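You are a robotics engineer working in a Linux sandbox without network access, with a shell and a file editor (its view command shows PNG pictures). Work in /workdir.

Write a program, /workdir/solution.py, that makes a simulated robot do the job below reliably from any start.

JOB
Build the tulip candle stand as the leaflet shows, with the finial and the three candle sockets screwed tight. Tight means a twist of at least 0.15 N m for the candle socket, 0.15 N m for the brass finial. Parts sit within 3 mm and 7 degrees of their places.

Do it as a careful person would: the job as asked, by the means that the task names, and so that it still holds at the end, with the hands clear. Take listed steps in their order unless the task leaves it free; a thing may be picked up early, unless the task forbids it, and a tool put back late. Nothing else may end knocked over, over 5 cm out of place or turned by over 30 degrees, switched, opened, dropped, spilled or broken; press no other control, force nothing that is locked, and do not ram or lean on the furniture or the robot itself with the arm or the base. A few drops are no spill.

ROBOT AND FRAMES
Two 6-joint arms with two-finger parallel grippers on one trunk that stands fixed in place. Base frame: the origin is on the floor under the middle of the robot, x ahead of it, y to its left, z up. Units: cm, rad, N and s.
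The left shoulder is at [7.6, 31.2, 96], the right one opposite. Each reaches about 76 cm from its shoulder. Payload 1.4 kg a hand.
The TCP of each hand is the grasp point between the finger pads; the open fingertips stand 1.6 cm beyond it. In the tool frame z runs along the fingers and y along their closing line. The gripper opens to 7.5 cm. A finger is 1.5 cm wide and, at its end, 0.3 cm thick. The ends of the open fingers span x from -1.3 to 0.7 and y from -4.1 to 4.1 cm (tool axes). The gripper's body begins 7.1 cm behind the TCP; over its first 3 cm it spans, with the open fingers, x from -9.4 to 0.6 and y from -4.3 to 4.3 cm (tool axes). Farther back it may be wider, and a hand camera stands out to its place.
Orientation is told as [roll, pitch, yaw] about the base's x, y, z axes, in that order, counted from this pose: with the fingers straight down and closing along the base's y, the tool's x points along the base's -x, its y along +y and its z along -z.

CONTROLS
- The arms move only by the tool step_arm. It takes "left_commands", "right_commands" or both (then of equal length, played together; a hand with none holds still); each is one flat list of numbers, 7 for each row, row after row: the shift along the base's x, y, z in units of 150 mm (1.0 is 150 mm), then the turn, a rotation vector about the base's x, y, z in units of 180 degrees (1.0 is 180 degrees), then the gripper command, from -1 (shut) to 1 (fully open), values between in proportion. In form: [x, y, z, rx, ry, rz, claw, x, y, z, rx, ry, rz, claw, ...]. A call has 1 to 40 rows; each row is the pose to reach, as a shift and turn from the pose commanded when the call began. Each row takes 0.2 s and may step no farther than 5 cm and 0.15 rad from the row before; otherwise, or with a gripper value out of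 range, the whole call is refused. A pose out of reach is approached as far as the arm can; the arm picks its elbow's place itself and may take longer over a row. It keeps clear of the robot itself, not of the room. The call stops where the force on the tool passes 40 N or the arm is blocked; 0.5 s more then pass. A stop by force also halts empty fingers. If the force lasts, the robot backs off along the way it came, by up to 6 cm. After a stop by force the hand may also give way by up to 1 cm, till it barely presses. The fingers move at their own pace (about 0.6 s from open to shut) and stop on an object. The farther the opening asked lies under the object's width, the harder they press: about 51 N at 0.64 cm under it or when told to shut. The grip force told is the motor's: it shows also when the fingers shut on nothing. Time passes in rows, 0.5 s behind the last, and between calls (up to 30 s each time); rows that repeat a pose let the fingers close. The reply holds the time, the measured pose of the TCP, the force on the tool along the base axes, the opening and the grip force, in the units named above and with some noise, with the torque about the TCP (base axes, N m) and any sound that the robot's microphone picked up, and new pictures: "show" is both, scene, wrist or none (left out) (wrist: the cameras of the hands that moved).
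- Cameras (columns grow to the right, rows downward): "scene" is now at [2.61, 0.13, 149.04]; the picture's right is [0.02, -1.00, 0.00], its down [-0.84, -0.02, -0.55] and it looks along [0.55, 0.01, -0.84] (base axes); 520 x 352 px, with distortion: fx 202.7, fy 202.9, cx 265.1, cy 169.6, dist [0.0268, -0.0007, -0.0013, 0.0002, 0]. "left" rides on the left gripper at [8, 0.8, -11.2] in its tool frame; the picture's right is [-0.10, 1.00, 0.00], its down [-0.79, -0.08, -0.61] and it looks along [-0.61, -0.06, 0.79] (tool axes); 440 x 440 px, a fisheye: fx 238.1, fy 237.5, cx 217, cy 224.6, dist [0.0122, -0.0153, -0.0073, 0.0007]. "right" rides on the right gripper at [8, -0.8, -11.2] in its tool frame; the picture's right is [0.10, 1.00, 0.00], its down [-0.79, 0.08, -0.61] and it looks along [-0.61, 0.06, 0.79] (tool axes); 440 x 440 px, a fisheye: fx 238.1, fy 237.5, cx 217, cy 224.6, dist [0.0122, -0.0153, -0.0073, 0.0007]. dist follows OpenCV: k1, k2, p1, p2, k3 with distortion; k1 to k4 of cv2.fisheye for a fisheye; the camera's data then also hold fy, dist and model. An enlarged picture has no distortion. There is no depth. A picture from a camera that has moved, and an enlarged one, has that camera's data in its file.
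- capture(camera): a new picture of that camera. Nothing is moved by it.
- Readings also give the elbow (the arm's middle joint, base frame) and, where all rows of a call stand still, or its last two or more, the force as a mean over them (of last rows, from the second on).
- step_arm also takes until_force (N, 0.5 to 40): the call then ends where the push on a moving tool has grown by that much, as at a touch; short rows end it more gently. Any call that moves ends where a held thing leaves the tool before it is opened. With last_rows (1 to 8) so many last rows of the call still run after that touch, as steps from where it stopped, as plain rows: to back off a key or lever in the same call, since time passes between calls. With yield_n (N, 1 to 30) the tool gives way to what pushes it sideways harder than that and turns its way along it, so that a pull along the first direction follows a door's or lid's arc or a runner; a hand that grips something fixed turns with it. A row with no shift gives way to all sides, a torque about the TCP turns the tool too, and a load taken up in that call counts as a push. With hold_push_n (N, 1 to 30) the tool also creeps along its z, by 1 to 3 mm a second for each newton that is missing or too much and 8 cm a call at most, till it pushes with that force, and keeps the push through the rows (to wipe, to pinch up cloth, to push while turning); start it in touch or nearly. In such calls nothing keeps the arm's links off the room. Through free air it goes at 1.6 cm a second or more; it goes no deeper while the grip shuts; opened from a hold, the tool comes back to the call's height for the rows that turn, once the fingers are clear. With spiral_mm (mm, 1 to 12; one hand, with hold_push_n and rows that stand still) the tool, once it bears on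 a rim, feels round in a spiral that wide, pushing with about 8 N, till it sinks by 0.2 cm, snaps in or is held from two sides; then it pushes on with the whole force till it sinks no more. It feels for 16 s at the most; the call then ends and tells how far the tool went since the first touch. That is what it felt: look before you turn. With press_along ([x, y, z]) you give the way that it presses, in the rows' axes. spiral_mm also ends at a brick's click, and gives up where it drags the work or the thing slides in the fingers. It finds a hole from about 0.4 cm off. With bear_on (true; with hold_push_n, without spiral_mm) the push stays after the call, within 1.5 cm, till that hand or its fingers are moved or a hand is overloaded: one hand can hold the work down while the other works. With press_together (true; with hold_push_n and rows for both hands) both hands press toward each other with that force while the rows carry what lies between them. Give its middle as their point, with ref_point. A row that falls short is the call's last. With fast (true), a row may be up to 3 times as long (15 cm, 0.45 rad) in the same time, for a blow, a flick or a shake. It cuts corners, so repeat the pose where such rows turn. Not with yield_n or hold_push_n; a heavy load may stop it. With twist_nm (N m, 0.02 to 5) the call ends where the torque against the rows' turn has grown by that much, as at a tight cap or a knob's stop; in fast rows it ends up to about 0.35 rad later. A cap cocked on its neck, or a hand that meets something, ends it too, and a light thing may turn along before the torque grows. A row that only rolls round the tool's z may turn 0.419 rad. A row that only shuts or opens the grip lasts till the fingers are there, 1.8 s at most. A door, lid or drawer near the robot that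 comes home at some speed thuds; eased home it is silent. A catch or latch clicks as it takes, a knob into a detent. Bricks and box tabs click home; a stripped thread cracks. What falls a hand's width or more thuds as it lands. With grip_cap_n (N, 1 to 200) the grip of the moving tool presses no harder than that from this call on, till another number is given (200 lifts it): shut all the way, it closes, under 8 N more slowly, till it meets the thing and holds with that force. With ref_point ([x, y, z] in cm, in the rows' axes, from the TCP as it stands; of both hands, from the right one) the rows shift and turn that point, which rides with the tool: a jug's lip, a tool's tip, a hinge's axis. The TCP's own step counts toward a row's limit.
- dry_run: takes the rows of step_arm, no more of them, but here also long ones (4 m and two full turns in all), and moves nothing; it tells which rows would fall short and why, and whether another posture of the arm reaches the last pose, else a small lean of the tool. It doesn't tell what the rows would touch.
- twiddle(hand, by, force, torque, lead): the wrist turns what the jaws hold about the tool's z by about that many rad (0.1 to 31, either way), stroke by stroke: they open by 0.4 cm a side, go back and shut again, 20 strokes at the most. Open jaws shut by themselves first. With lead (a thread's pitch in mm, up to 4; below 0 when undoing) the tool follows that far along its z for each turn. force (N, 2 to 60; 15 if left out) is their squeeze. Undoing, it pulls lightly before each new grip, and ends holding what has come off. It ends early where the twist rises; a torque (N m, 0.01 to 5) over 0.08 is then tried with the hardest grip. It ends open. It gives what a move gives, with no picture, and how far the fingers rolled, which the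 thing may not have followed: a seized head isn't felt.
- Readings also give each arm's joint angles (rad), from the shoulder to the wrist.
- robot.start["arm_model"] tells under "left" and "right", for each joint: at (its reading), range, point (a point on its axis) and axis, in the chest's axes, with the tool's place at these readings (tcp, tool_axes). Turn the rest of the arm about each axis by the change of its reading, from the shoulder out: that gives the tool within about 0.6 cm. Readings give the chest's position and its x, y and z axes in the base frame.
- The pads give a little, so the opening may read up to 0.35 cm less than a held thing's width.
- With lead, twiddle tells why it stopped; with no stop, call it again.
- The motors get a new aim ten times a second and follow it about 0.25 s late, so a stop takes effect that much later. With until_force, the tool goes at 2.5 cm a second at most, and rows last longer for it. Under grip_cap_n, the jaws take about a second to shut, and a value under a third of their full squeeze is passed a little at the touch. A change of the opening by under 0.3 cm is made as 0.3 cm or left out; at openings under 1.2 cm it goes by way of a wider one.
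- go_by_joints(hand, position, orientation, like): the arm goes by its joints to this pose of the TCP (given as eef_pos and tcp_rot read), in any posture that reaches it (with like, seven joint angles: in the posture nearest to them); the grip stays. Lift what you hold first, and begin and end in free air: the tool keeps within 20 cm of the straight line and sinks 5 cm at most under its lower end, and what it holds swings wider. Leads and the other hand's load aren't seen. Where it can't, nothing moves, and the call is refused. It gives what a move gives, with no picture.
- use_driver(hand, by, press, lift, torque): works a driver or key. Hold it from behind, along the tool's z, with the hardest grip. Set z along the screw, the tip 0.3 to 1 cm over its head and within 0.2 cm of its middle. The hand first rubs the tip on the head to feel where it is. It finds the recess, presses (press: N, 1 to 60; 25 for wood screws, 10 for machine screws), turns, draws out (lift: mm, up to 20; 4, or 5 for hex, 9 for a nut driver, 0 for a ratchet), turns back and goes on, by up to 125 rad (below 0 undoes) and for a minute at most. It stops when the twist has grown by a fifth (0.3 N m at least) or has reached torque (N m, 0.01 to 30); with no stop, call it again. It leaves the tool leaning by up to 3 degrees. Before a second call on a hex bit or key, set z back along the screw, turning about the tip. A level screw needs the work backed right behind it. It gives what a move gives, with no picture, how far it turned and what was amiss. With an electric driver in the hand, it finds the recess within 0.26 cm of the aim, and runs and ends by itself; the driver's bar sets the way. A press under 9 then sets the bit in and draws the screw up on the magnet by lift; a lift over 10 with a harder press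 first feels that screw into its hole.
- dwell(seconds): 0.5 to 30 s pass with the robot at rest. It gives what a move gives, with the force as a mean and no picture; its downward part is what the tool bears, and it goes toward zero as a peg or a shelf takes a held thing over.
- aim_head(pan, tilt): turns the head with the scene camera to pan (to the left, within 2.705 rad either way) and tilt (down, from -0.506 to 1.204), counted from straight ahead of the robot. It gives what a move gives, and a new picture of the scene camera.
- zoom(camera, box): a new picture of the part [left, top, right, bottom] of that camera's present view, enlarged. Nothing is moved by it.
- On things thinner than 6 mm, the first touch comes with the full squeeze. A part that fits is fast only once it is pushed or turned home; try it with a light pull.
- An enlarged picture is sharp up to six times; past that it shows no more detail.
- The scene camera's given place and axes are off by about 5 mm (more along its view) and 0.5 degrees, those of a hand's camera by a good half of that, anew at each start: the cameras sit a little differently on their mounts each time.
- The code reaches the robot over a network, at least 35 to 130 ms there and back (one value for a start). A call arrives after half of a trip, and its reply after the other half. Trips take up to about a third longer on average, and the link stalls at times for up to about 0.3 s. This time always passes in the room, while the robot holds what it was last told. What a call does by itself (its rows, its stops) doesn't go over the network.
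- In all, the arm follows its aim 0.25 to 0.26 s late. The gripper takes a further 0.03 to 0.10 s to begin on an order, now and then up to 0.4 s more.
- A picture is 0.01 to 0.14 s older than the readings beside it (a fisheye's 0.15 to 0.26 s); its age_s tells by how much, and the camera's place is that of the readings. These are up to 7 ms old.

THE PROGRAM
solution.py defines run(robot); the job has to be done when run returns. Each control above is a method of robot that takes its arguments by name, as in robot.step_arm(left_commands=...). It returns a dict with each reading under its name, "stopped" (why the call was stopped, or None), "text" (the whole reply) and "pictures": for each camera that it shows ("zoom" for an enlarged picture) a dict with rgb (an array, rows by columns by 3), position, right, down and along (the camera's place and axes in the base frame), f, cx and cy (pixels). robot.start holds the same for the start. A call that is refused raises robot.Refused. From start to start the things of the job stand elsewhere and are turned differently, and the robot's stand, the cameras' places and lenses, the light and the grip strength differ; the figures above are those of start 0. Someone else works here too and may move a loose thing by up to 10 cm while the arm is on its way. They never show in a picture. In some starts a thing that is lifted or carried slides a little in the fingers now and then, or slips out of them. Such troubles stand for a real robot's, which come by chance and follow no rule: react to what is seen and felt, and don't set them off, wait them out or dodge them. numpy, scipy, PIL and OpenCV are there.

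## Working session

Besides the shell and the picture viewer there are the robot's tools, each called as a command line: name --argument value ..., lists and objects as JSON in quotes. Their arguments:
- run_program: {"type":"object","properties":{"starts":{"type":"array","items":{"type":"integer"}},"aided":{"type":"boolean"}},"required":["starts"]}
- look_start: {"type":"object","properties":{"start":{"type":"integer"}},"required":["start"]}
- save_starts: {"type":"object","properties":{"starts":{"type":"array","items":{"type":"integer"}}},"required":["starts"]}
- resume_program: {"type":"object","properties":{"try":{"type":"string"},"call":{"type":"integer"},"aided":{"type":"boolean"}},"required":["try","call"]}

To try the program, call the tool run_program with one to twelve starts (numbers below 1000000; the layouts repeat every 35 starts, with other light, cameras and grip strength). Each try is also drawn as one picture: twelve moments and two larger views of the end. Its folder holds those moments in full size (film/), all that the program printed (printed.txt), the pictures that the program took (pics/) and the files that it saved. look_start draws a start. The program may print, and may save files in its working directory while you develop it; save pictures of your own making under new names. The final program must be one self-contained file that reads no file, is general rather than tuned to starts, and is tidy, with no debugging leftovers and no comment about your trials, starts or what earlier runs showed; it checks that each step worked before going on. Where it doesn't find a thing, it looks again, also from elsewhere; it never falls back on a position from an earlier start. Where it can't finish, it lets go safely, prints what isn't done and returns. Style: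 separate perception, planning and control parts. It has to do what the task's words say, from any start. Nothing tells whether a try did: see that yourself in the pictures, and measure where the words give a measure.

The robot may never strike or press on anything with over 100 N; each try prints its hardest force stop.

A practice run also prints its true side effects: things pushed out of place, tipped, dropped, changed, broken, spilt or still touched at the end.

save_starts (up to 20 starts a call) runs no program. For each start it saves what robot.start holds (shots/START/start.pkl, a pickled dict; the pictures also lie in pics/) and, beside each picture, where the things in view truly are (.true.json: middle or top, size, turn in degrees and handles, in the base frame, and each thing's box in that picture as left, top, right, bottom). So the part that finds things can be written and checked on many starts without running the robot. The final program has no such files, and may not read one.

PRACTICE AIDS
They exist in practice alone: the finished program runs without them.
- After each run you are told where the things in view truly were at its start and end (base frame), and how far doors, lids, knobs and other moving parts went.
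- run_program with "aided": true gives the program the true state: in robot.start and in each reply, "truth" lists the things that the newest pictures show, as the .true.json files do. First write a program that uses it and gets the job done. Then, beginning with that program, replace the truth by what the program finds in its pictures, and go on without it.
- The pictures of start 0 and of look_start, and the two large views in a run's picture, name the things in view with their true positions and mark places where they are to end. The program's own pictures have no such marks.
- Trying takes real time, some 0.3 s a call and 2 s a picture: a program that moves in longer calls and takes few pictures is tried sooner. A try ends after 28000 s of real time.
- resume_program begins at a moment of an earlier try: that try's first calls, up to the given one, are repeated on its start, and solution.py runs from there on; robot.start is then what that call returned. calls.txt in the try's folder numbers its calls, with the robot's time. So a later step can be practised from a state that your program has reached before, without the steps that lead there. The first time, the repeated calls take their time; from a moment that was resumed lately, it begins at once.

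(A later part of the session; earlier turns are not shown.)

View /workdir/v/a.png

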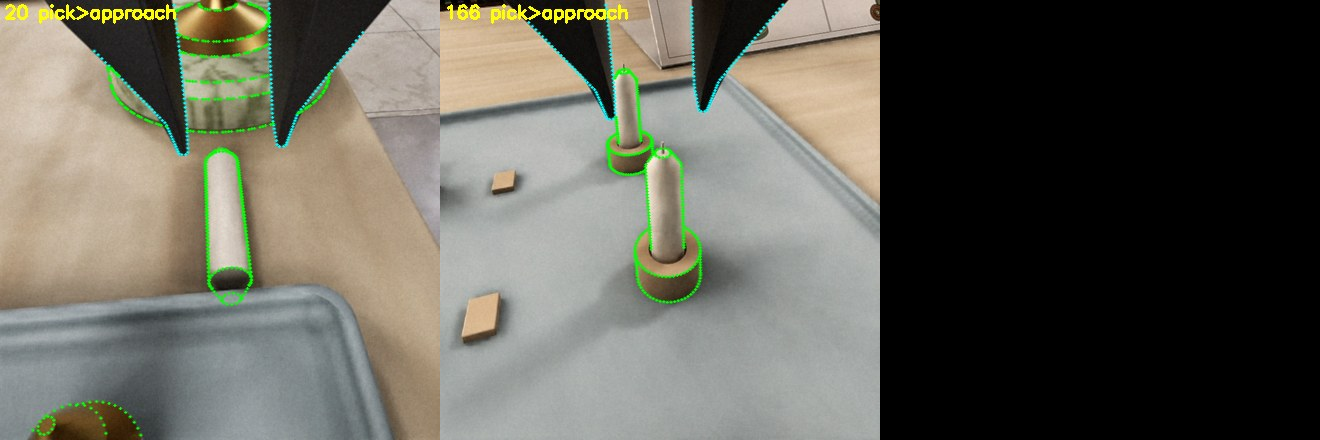

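```bash
cd /workdir; ls; wc -l src/*
```

```text
__pycache__
a1.py
a10.py
a11.py
a12.py
a13.py
a14.py
a15.py
a16.py
a17.py
a18.py
a19.py
a2.py
a20.py
a3.py
a4.py
a5.py
a6.py
a7.py
a8.py
a9.py
base0.py
c1.py
c2.py
calib.pkl
cams.pkl
cams2.pkl
cams3.pkl
dev.py
e1.py
e2.py
e3.py
e4.py
e5.py
ed.py
failed.patch
fr.py
kin.py
lg.sh
lib.py
lint.py
m1.py
m2.py
m3.py
mk.sh
models.py
mont.py
off.py
old
par.json
pics
refit.py
replay.py
runs
shapefit.py
shots
solution.py
src
start0
t1.py
t2.py
t3.py
t4.py
t5.py
t6.py
t7.py
t8.py
t9.py
v
view.py
x1.py
x10.py
x2.py
x3.py
x4.py
x5.py
x6.py
x7.py
x8.py
x9.py
xjob.py
   156 src/10_geom.py
   149 src/20_shape.py
   142 src/25_parts.py
   108 src/30_estimate.py
   367 src/35_fit.py
    97 src/37_find.py
   261 src/40_eyes.py
   398 src/50_plan.py
   304 src/60_arm.py
   334 src/70_skills.py
   180 src/80_job.py
  2496 total
Pick: correct laterally at hover first, then go straight down, check force; fit neighbours too (013_start2 hit the cup by a diagonal move). off.py = offline harness (boot(), load()).
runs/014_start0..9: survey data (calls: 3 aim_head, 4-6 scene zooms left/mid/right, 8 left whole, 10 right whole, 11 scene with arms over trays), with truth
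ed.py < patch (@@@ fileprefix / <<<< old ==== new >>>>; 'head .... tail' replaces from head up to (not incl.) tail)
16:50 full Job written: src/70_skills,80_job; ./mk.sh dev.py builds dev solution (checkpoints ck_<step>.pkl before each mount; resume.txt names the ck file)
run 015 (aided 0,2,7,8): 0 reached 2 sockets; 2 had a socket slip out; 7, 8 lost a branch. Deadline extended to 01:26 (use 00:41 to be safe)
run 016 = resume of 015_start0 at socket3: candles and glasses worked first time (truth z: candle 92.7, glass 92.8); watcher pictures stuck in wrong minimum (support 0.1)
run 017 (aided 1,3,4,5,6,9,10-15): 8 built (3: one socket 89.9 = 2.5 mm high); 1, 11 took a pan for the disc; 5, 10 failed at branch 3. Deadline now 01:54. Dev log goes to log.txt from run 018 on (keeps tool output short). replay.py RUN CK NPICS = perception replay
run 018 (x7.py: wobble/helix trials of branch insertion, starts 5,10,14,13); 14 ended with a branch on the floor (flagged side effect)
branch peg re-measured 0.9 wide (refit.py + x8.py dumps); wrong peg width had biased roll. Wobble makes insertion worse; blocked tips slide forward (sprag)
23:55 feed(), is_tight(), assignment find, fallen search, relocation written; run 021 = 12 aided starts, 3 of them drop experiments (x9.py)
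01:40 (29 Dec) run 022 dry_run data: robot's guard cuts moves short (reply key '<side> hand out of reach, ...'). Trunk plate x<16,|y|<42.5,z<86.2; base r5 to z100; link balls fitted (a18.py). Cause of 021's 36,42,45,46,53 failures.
```

```bash
cd /workdir; cat src/10_geom* src/20_shape* src/25_parts*
```

```text
import math
from functools import cached_property, lru_cache
from itertools import combinations

import cv2
import numpy as np
from scipy.linalg import block_diag
from scipy.optimize import linear_sum_assignment
from scipy.spatial import ConvexHull
from scipy.spatial.distance import cdist
from scipy.spatial.transform import Rotation


class Trouble(Exception):
    """A step did not go as it should."""


class Stop(Trouble):
    """The robot ended a move early, for the reason given."""


# =====================================================================================
# Geometry (centimetres and radians; a pose is a 4 x 4 matrix)
# =====================================================================================

X, Y, Z = np.eye(3)
DEG = math.pi / 180
FINGERS_DOWN = np.diag([-1.0, 1.0, -1.0])


def unit(v):
    v = np.asarray(v, float)
    return v / np.maximum(np.linalg.norm(v, axis=-1, keepdims=True), 1e-12)


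def rot(vector):
    return cv2.Rodrigues(np.array(vector, float))[0]


def rotvec(matrix):
    return Rotation.from_matrix(matrix).as_rotvec()


def square_up(matrix):
    left, _, right = np.linalg.svd(matrix)
    return left @ right


def pose(position=(0, 0, 0), axes=None):
    out = np.eye(4)
    out[:3, 3] = position
    if axes is not None:
        out[:3, :3] = axes
    return out


def upright(position, yaw=0.0):
    return pose(position, rot(Z * yaw))


def inv(a):
    return pose(-a[:3, :3].T @ a[:3, 3], a[:3, :3].T)


def apply(a, points):
    return np.asarray(points, float) @ a[:3, :3].T + a[:3, 3]


def shifted(a, shift):
    return pose(a[:3, 3] + shift, a[:3, :3])


def nudged(a, twist):
    """The pose shifted by twist[:3] and turned about its own origin by twist[3:]."""
    return pose(a[:3, 3] + twist[:3], rot(twist[3:]) @ a[:3, :3])


def difference(a, b):
    """The twist that nudges b into a."""
    return np.r_[a[:3, 3] - b[:3, 3], rotvec(a[:3, :3] @ b[:3, :3].T)]


def between(a, b, share):
    return nudged(a, share * difference(b, a))


def lever(arm):
    """Carries a twist about one point over to a point that lies arm away from it."""
    out = np.eye(6)
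    out[:3, 3:] = [[0, arm[2], -arm[1]], [-arm[2], 0, arm[0]], [arm[1], -arm[0], 0]]
    return out


def both(axes):
    """Turns the two halves of a twist."""
    out = np.zeros((6, 6))
    out[:3, :3] = out[3:, 3:] = axes
    return out


def turned_about(a, point, angle):
    """The pose turned about the vertical through a point."""
    return upright(point, angle) @ pose(-np.asarray(point)) @ a


def turn_between(a, b):
    """The shortest rotation that takes direction a to direction b."""
    axis = np.cross(a, b)
    return rot(unit(axis) * math.atan2(np.linalg.norm(axis), np.dot(a, b)))


def heading(azimuth):
    return np.array([math.cos(azimuth), math.sin(azimuth), 0.0])


def azimuth_of(v):
    return math.atan2(v[1], v[0])


def wrap(angle, period=2 * math.pi):
    return (angle + period / 2) % period - period / 2


def ramp(values, low, high):
    return np.clip((values - low) / (high - low), 0, 1)


def lean_of(a):
    return math.acos(min(1.0, max(-1.0, a[2, 2])))


def is_lying(a):
    return a[2, 2] < 0.7


def pointing(azimuth, tilt):
    """Tool axes with the closing line level and the fingers tilted from straight down toward an azimuth."""
    return rot(Z * azimuth) @ rot(-Y * tilt) @ FINGERS_DOWN


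def attitude(tool):
    """The azimuth and the tilt in which a tool is pointing."""
    return azimuth_of(tool[:3, 1]) - math.pi / 2, math.pi - lean_of(tool)


def eased(count):
    t = np.arange(1, count + 1) / count
    return t * t * (3 - 2 * t)


def line(start, goal, stride=1.5):
    """Tool poses, one a row, along a straight way that begins and ends gently."""
    twist = difference(goal, start)
    count = math.ceil(1.5 * max(np.linalg.norm(twist[:3]) / stride, np.linalg.norm(twist[3:]) / 0.08) + 0.5)
    return [nudged(start, share * twist) for share in eased(count)]


# =====================================================================================
# Perception: shapes, with the edges that they show and the sight lines that they block
# =====================================================================================

class Shape:
    """A rigid body made of turned surfaces and convex blocks."""

    def __init__(self, spacing=0.15, error=0.03):
        self.spacing, self.error = spacing, error
        self.cones = []
        self.blocks = []
        self.creases = []
        self.flanks = []
        self.reach, self.packed = 0.0, None

    def lathe(self, profile, at=None, smooth=(), silent=(), colour=0):
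        """A surface turned about z from (radius, height) points, with the material on their left.

        Corners listed in smooth show an edge only as an outline; faces listed in silent show none.
        """
        at = np.eye(4) if at is None else at
        profile = np.asarray(profile, float)
        self.reach = max(self.reach, np.linalg.norm(at[:3, 3]) + np.linalg.norm(profile, axis=1).max())
        step = unit(np.diff(profile, axis=0))
        normals = np.c_[step[:, 1], -step[:, 0]]
        for i, ((r0, z0), (r1, z1)) in enumerate(zip(profile[:-1], profile[1:])):
            self.cones.append(np.r_[at[:3, 3], at[:3, 2], r0, z0, r1, z1])
            if abs(z1 - z0) > 0.1 and normals[i, 0] > 0 and i not in silent:
                count = max(1, round(math.hypot(r1 - r0, z1 - z0) / self.spacing))
                for t in (np.arange(count) + 0.5) / count:
                    self.flanks.append(np.r_[at[:3, 3], at[:3, 2], r0 + t * (r1 - r0), z0 + t * (z1 - z0),
                                             normals[i], colour])
        for i in range(1, len(profile) - 1):
            radius, height = profile[i]
            if radius < 0.05 or (i in silent and i - 1 in silent):
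                continue
            count = max(12, round(2 * math.pi * radius / self.spacing))
            angle = np.arange(count) * 2 * math.pi / count
            out = np.outer(np.cos(angle), at[:3, 0]) + np.outer(np.sin(angle), at[:3, 1])
            up = at[:3, 2]
            self.creases.append(np.c_[at[:3, 3] + radius * out + height * up, np.cross(up, out),
                                      normals[i - 1, 0] * out + normals[i - 1, 1] * up,
                                      normals[i, 0] * out + normals[i, 1] * up,
                                      np.full(count, i not in smooth), np.full(count, colour)])
        return self

    def tube(self, path, radius):
        """A bent rod through the given points."""
        path = np.asarray(path, float)
        for a, b in zip(path[:-1], path[1:]):
            self.lathe([(radius, 0), (radius, np.linalg.norm(b - a))], pose(a, turn_between(Z, unit(b - a))))
        return self

    def block(self, corners, at=None, edges=True, colour=0):
        """A convex block from its corners."""
        corners = np.asarray(corners, float) if at is None else apply(at, corners)
        self.reach = max(self.reach, np.linalg.norm(corners, axis=1).max())
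        planes = ConvexHull(corners).equations
        _, first = np.unique(np.round(planes, 4) + 0.0, axis=0, return_index=True)
        planes = planes[np.sort(first)]
        self.blocks.append(planes)
        if edges:
            on = np.abs(corners @ planes[:, :3].T + planes[:, 3]) < 1e-3
            for i in range(len(corners)):
                for j in range(i):
                    faces = np.flatnonzero(on[i] & on[j])
                    if len(faces) == 2:
                        self.edge(corners[i], corners[j], *planes[faces, :3], colour=colour)
        return self

    def box(self, x, y, z, at=None, edges=True, colour=0):
        return self.block([(a, b, c) for a in x for b in y for c in z], at, edges, colour)

    def edge(self, a, b, normal_a, normal_b, colour=0, crease=True):
        """A straight edge between two faces; unless it is a crease it shows only as an outline."""
        count = max(1, round(np.linalg.norm(b - a) / self.spacing))
        t = (np.arange(count) + 0.5) / count
        self.creases.append(np.c_[a + np.outer(t, b - a),
                                  np.tile(np.r_[unit(b - a), normal_a, normal_b, crease, colour], (count, 1))])
        return self

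    def pack(self):
        if self.packed is None:
            most = max([len(b) for b in self.blocks], default=1)
            blocks = np.array([np.vstack([b] + [b[:1]] * (most - len(b))) for b in self.blocks]).reshape(-1, most, 4)
            creases = np.vstack(self.creases) if self.creases else np.zeros((0, 14))
            self.packed = np.array(self.cones).reshape(-1, 10), blocks, creases, np.array(self.flanks).reshape(-1, 11)
        return self.packed

    def edges(self, eye):
        """Edge points as seen from eye: place, tangent, outward normal, is outline, can show, colour."""
        _, _, creases, flanks = self.pack()
        view = unit(eye - creases[:, :3])
        facing_a, facing_b = (np.sum(view * creases[:, k:k + 3], axis=1) for k in (6, 9))
        outline = facing_a * facing_b < 0
        shows = outline | ((creases[:, 12] > 0) & (facing_a > 0) & (facing_b > 0))
        parts = [(creases[:, :3], creases[:, 3:6], unit(creases[:, 6:9] + creases[:, 9:12]), outline, shows,
                  creases[:, 13])]
        origin, axis = flanks[:, :3], flanks[:, 3:6]
        radius, height, n_out, n_up = (flanks[:, k, None] for k in range(6, 10))
        eye_up = np.sum((eye - origin) * axis, axis=1, keepdims=True)
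        across = eye - origin - eye_up * axis
        distance = np.maximum(np.linalg.norm(across, axis=1, keepdims=True), 1e-9)
        cosine = (radius - n_up / n_out * (eye_up - height)) / distance
        exists = np.abs(cosine[:, 0]) < 0.98
        cosine = np.clip(cosine, -1, 1)
        for side in (1, -1):
            out = (cosine * across + side * np.sqrt(1 - cosine ** 2) * np.cross(axis, across)) / distance
            parts.append((origin + radius * out + height * axis, n_out * axis - n_up * out,
                          n_out * out + n_up * axis, exists, exists, flanks[:, 10]))
        return [np.concatenate(column) for column in zip(*parts)]

    def hides(self, eye, points):
        """Which of the points this shape hides from eye."""
        cones, blocks, _, _ = self.pack()
        rays = points - eye
        hidden = np.zeros(len(points), bool)
        nearest = eye + rays * np.clip(-rays @ eye / np.sum(rays * rays, axis=1), 0, 1)[:, None]
        if not np.any(np.linalg.norm(nearest, axis=1) < self.reach):
            return hidden
        with np.errstate(divide='ignore', invalid='ignore'):
            if len(cones):
                offset, axis = eye - cones[:, :3], cones[:, 3:6]
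                r0, z0, r1, z1 = cones[:, 6:].T
                eye_up, ray_up = np.sum(offset * axis, axis=1), rays @ axis.T
                aa = np.sum(rays * rays, axis=1)[:, None] - ray_up ** 2
                ab = rays @ offset.T - ray_up * eye_up
                bb = np.sum(offset * offset, axis=1) - eye_up ** 2
                flat = np.abs(z1 - z0) < 1e-3
                t = (z0 - eye_up) / ray_up
                square = aa * t * t + 2 * ab * t + bb
                hit = flat & (t > 0) & (t < 1) & ((square - r0 ** 2) * (square - r1 ** 2) < 0)
                slope = (r1 - r0) / np.where(flat, 1, z1 - z0)
                base = r0 + slope * (eye_up - z0)
                a, b, c = aa - (slope * ray_up) ** 2, ab - base * slope * ray_up, bb - base ** 2
                root = np.sqrt(b * b - a * c)
                for t in ((root - b) / a, (-root - b) / a):
                    height = eye_up + t * ray_up
                    hit |= ~flat & (t > 0) & (t < 1) & ((height - z0) * (height - z1) < 0)
                hidden |= hit.any(axis=1)
            if len(blocks):
                rate = np.einsum('bfk,nk->nbf', blocks[:, :, :3], rays)
                t = -(blocks[:, :, :3] @ eye + blocks[:, :, 3]) / rate
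                enters = np.where(rate < 0, t, 0).max(axis=2)
                leaves = np.where(rate >= 0, t, 1).min(axis=2)
                hidden |= (enters < np.minimum(leaves, 1)).any(axis=1)
        return hidden


# =====================================================================================
# What the parts look like, where they go and how they are held
# =====================================================================================

POCKET_RADIUS, PLATE_TOP, POCKET_TOP, POST_TOP, STUD_TOP = 1.8, 10.5, 12.5, 13.4, 15.8
CUP_REACH, CUP_TOP, CUP_STUD_TOP, PEG_TOP = 6.6, 3.6, 4.8, 3.06
FOOT_RADIUS, FOOT_HEEL = 6.8, 5.7
TRAY_FLOOR = 0.6
FULL_OPENING = 7.5
THIRD = 2 * math.pi / 3


def foot_shape():
    shape = Shape().lathe([
        (0, 0), (6.8, 0), (6.8, 2.0), (6.2, 2.6), (3.6, 2.6), (3.0, 3.2), (1.1, 4.2), (0.9, 4.95), (1.75, 6.42),
        (0.79, 8.42), (1.39, 9.39), (2.9, 10.18), (2.9, PLATE_TOP), (0.85, PLATE_TOP), (0.85, POST_TOP),
        (0.37, POST_TOP), (0.37, STUD_TOP - 0.08), (0.29, STUD_TOP), (0, STUD_TOP)])
    for k in range(3):
        at = upright((0, 0, 0), k * THIRD)
        shape.box((POCKET_RADIUS - 0.82, POCKET_RADIUS + 0.82), (-0.82, 0.82), (PLATE_TOP + 0.002, POCKET_TOP), at)
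        shape.block([(x, y, z) for y in (-0.38, 0.38)
                     for x, z in ((2.3, 9.59), (2.3, 10.49), (6.98, 10.29), (6.98, 10.49))], at)
        shape.box((5.94, 6.98), (-0.484, 0.484), (10.492, 10.88), at)
    return shape


def branch_shape():
    shape = Shape().box((-0.57, 0.56), (-0.57, 0.57), (2.07, PEG_TOP)).box((-0.45, 0.45), (-0.45, 0.45), (0, 2.068))
    shape.tube([(x, 0, z) for x, z in ((0.56, 2.57), (1.58, 2.57), (2.37, 2.21), (3.14, 1.27), (4.03, 0.8),
                                       (5.51, 0.8), (6.33, 1.25), (6.68, 2.16))], 0.385)
    return shape.lathe([(0, 2.39), (0.48, 2.39), (0.89, 2.6), (0.89, CUP_TOP), (0.27, CUP_TOP),
                        (0.27, CUP_STUD_TOP - 0.08), (0.19, CUP_STUD_TOP), (0, CUP_STUD_TOP)], pose((CUP_REACH, 0, 0)))


def candle_shape():
    return turned([(0, 0), (0.7, 0), (0.7, 5.59), (0.31, 6.2), (0, 6.2)], smooth=(2,))


def turned(profile, smooth=()):
    return Shape().lathe(profile, smooth=smooth)


def toppled(slope, height, spin=0.0):
    """The pose of a part on its side: its axis rises by a slope from a height, and it has spun about that axis."""
    return pose(height * Z, rot(Y * (90 - slope) * DEG) @ rot(Z * spin * DEG))


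class Kind:
    """One kind of part.

    bulk lists upright cylinders (x, y, radius, bottom, top) that enclose it. It is gripped on a round side of
    grip_radius that stands grip_at along its x, with the fingertips tip_height above its bottom. stored is its shape
    together with its holder. A search for it begins where its tint shows, taken as the point mark, and must score likeness;
    it stands in one of some yaws, or lies in one of the falls.
    """

    def __init__(self, name, shape, bulk, weight, grip_radius, tip_height, squeeze, likeness, grip_at=0.0,
                 count=3, tint='brass', mark=None, stored=None, yaws=(0.0,), falls=(), screws=False):
        self.name, self.shape, self.bulk, self.weight = name, shape, np.array(bulk, float), weight
        self.count, self.tint, self.stored, self.likeness = count, tint, stored or shape, likeness
        self.rests, self.round, self.screws = [upright((0, 0, 0), yaw) for yaw in yaws], len(yaws) == 1, screws
        self.falls = [upright((0, 0, 0), yaw) @ fall for fall in falls for yaw in np.arange(0, 360, 10) * DEG]
        self.grip_radius, self.tip_height, self.squeeze, self.grip_at = grip_radius, tip_height, squeeze, grip_at
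        self.opening = min(2 * grip_radius + 1.6, FULL_OPENING)
        self.height = self.bulk[:, 4].max()
        self.lift = max(3.5, self.height - tip_height + 0.6)
        back, front = np.min(self.bulk[:, 0] - self.bulk[:, 2]), np.max(self.bulk[:, 0] + self.bulk[:, 2])
        self.middle = np.array([(back + front) / 2, 0, self.height / 2])
        self.size = math.hypot(front - back, self.height) / 2
        self.mark = self.middle if mark is None else np.array(mark, float)
        self.grip_point = np.array([grip_at, 0, tip_height + 0.6])

    def __repr__(self):
        return self.name


FOOT = Kind('foot', foot_shape(),
            [(0, 0, 6.8, 0, 2.6), (0, 0, 2.9, 2.6, POCKET_TOP), (0, 0, 0.85, POCKET_TOP, POST_TOP),
             (0, 0, 0.4, POST_TOP, STUD_TOP)]
            + [(*(r * heading(k * THIRD))[:2], 0.7, 9.7, 10.9) for k in range(3) for r in (3.6, 5.0, 6.4)],
            weight=17.0, grip_radius=0.48, tip_height=10.0, squeeze=200, likeness=0.28, grip_at=6.46,
            count=1, mark=(0, 0, PLATE_TOP), yaws=np.arange(0, 120, 6) * DEG)
BRANCH = Kind('branch', branch_shape(),
              [(0, 0, 0.8, 0, PEG_TOP), (1.6, 0, 0.7, 1.9, 3.0), (3.0, 0, 0.7, 0.8, 2.3), (4.4, 0, 0.7, 0.4, 1.2),
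               (CUP_REACH, 0, 0.9, 0.6, CUP_TOP), (CUP_REACH, 0, 0.3, CUP_TOP, CUP_STUD_TOP)],
              weight=0.8, grip_radius=0.88, tip_height=2.3, squeeze=200, likeness=0.33, grip_at=CUP_REACH,
              mark=(3.3, 0, 1.2), stored=branch_shape().box((-1.0, 1.0), (-1.0, 1.0), (0, 1.8), edges=False),
              yaws=np.arange(0, 360, 10) * DEG, falls=[toppled(3.3, 0.45, 92.5), toppled(3.3, 0.45, -92.5)])
DISC = Kind('locking disc', turned([(0.42, 0.01), (0.42, 0), (2.59, 0), (2.59, 0.9), (0.42, 1.1), (0.42, 0.01)]),
            [(0, 0, 2.6, 0, 1.1)], weight=0.8, grip_radius=2.59, tip_height=0.15, squeeze=25, likeness=0.6, count=1)
FINIAL = Kind('finial', turned([(0, 0), (1.33, 0), (1.33, 1.8), (0.5, 2.41), (0.78, 3.09), (0.13, 4.3), (0, 4.3)]),
              [(0, 0, 1.35, 0, 2.1), (0, 0, 0.8, 2.1, 4.3)], weight=0.5, grip_radius=1.33, tip_height=0.35, squeeze=32,
              likeness=0.45, count=1, mark=(0, 0, 1.2), falls=[toppled(0, 1.33)], screws=True)
PAN = Kind('wax pan', turned([(0.36, 0.01), (0.36, 0), (2.78, 0), (2.78, 0.96), (2.66, 0.96), (2.66, 0.2), (0.36, 0.2),
                              (0.36, 0.01)]),
           [(0, 0, 2.8, 0, 1.0)], weight=0.3, grip_radius=2.78, tip_height=0.15, squeeze=20, likeness=0.45)
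SOCKET = Kind('candle socket', turned([(0, 0), (1.435, 0), (1.435, 2.4), (1.28, 2.7), (0.9, 2.7), (0.75, 2.52), (0.75, 1.2),
                                       (0, 1.2)], smooth=(2, 5)),
              [(0, 0, 1.45, 0, 2.7)], weight=0.5, grip_radius=1.435, tip_height=1.25, squeeze=32, likeness=0.6,
              falls=[toppled(0, 1.435)], screws=True)
CANDLE = Kind('candle', candle_shape(), [(0, 0, 0.7, 0, 6.7)], weight=0.1, grip_radius=0.7, tip_height=2.8, squeeze=12,
              likeness=0.38, tint='wax', stored=candle_shape().lathe([(0, 0), (1.385, 0), (1.385, 1.4), (0.7, 1.4)]),
              falls=[toppled(0, 0.7)])
GLASS = Kind('glass', turned([(1.7, 0.01), (1.7, 0), (1.88, 0), (1.88, 1.68), (1.88, 2.19), (2.76, 4.34), (2.52, 5.66),
                              (2.3, 7.18), (2.82, 9.04), (2.61, 9.04), (2.1, 7.18), (1.7, 0.01)], smooth=(4, 5, 6, 7, 10)),
             [(0, 0, 1.9, 0, 2.5), (0, 0, 2.85, 2.5, 9.05)], weight=0.5, grip_radius=2.8, tip_height=3.6, squeeze=15,
             likeness=0.3, tint='ruby', falls=[toppled(0.7, 2.7), toppled(11.5, 1.84)])
LOOK_ALIKES = (FOOT,), (GLASS,), (BRANCH,), (PAN, DISC), (SOCKET, FINIAL), (CANDLE,)

# The leaflet's steps: the kind, the kind that carries it, its poses on that, and how far above them it begins to enter.
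LEAFLET = [
    (BRANCH, FOOT, [upright(POCKET_RADIUS * heading(k * THIRD) + PLATE_TOP * Z, k * THIRD) for k in range(3)], 2.0),
    (DISC, FOOT, [pose((0, 0, 13.6))], 2.2),
    (FINIAL, FOOT, [pose((0, 0, 14.7))], 1.1),
    (PAN, BRANCH, [pose((CUP_REACH, 0, CUP_TOP))], 1.2),
    (SOCKET, BRANCH, [pose((CUP_REACH, 0, CUP_TOP + 0.22))], 0.98),
    (CANDLE, BRANCH, [pose((CUP_REACH, 0, CUP_TOP + 1.48))], 1.45),
    (GLASS, BRANCH, [pose((CUP_REACH, 0, CUP_TOP + 0.22))], 7.9)]

FINGER_TIP = np.array([0.69, 0.0, 1.45])
FINGER_SECTIONS = np.array([
    [(0.69, 0.0, 1.45), (-0.43, 0.0, 1.44), (-0.43, 0.28, 1.44), (0.69, 0.28, 1.45)],
    [(0.68, 0.02, -0.4), (-2.03, 0.02, -0.4), (-2.03, 0.69, -0.4), (0.68, 0.49, -0.4)],
    [(0.62, 0.11, -3.7), (-4.4, 0.11, -3.7), (-4.4, 0.93, -3.7), (0.62, 1.82, -3.7)],
    [(0.6, 0.2, -7.1), (-9.4, 0.2, -7.1), (-9.4, 1.5, -7.1), (0.6, 2.6, -7.1)]])


def gripper_shape(opening):
    """The two fingers, of which the outlines near the tips are known well, and the body behind them."""
    shape = Shape(0.15, 0.1)
    for side in (1, -1):
        sections = (FINGER_SECTIONS + (0, opening / 2, 0)) * (1, side, 1)
        for i, (near, far) in enumerate(zip(sections[:-1], sections[1:])):
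            shape.block(np.vstack([near, far]), edges=False)
            normals = unit(np.cross(np.roll(far, -1, 0) - near, far - np.roll(near, -1, 0)))
            normals *= np.sign(np.sum(normals * (near - near.mean(axis=0)), axis=1, keepdims=True))
            for j in range(4 if i < 2 else 0):
                shape.edge(near[j], far[j], normals[j - 1], normals[j], crease=False)
                if i == 0:
                    shape.edge(near[j], near[(j + 1) % 4], normals[j], Z, crease=False)
    return shape.box((-9.4, 0.6), (-4.6, 4.6), (-10.1, -6.2), edges=False).box((-7.4, -1.4), (-3, 3), (-20, -10.1), edges=False)
```

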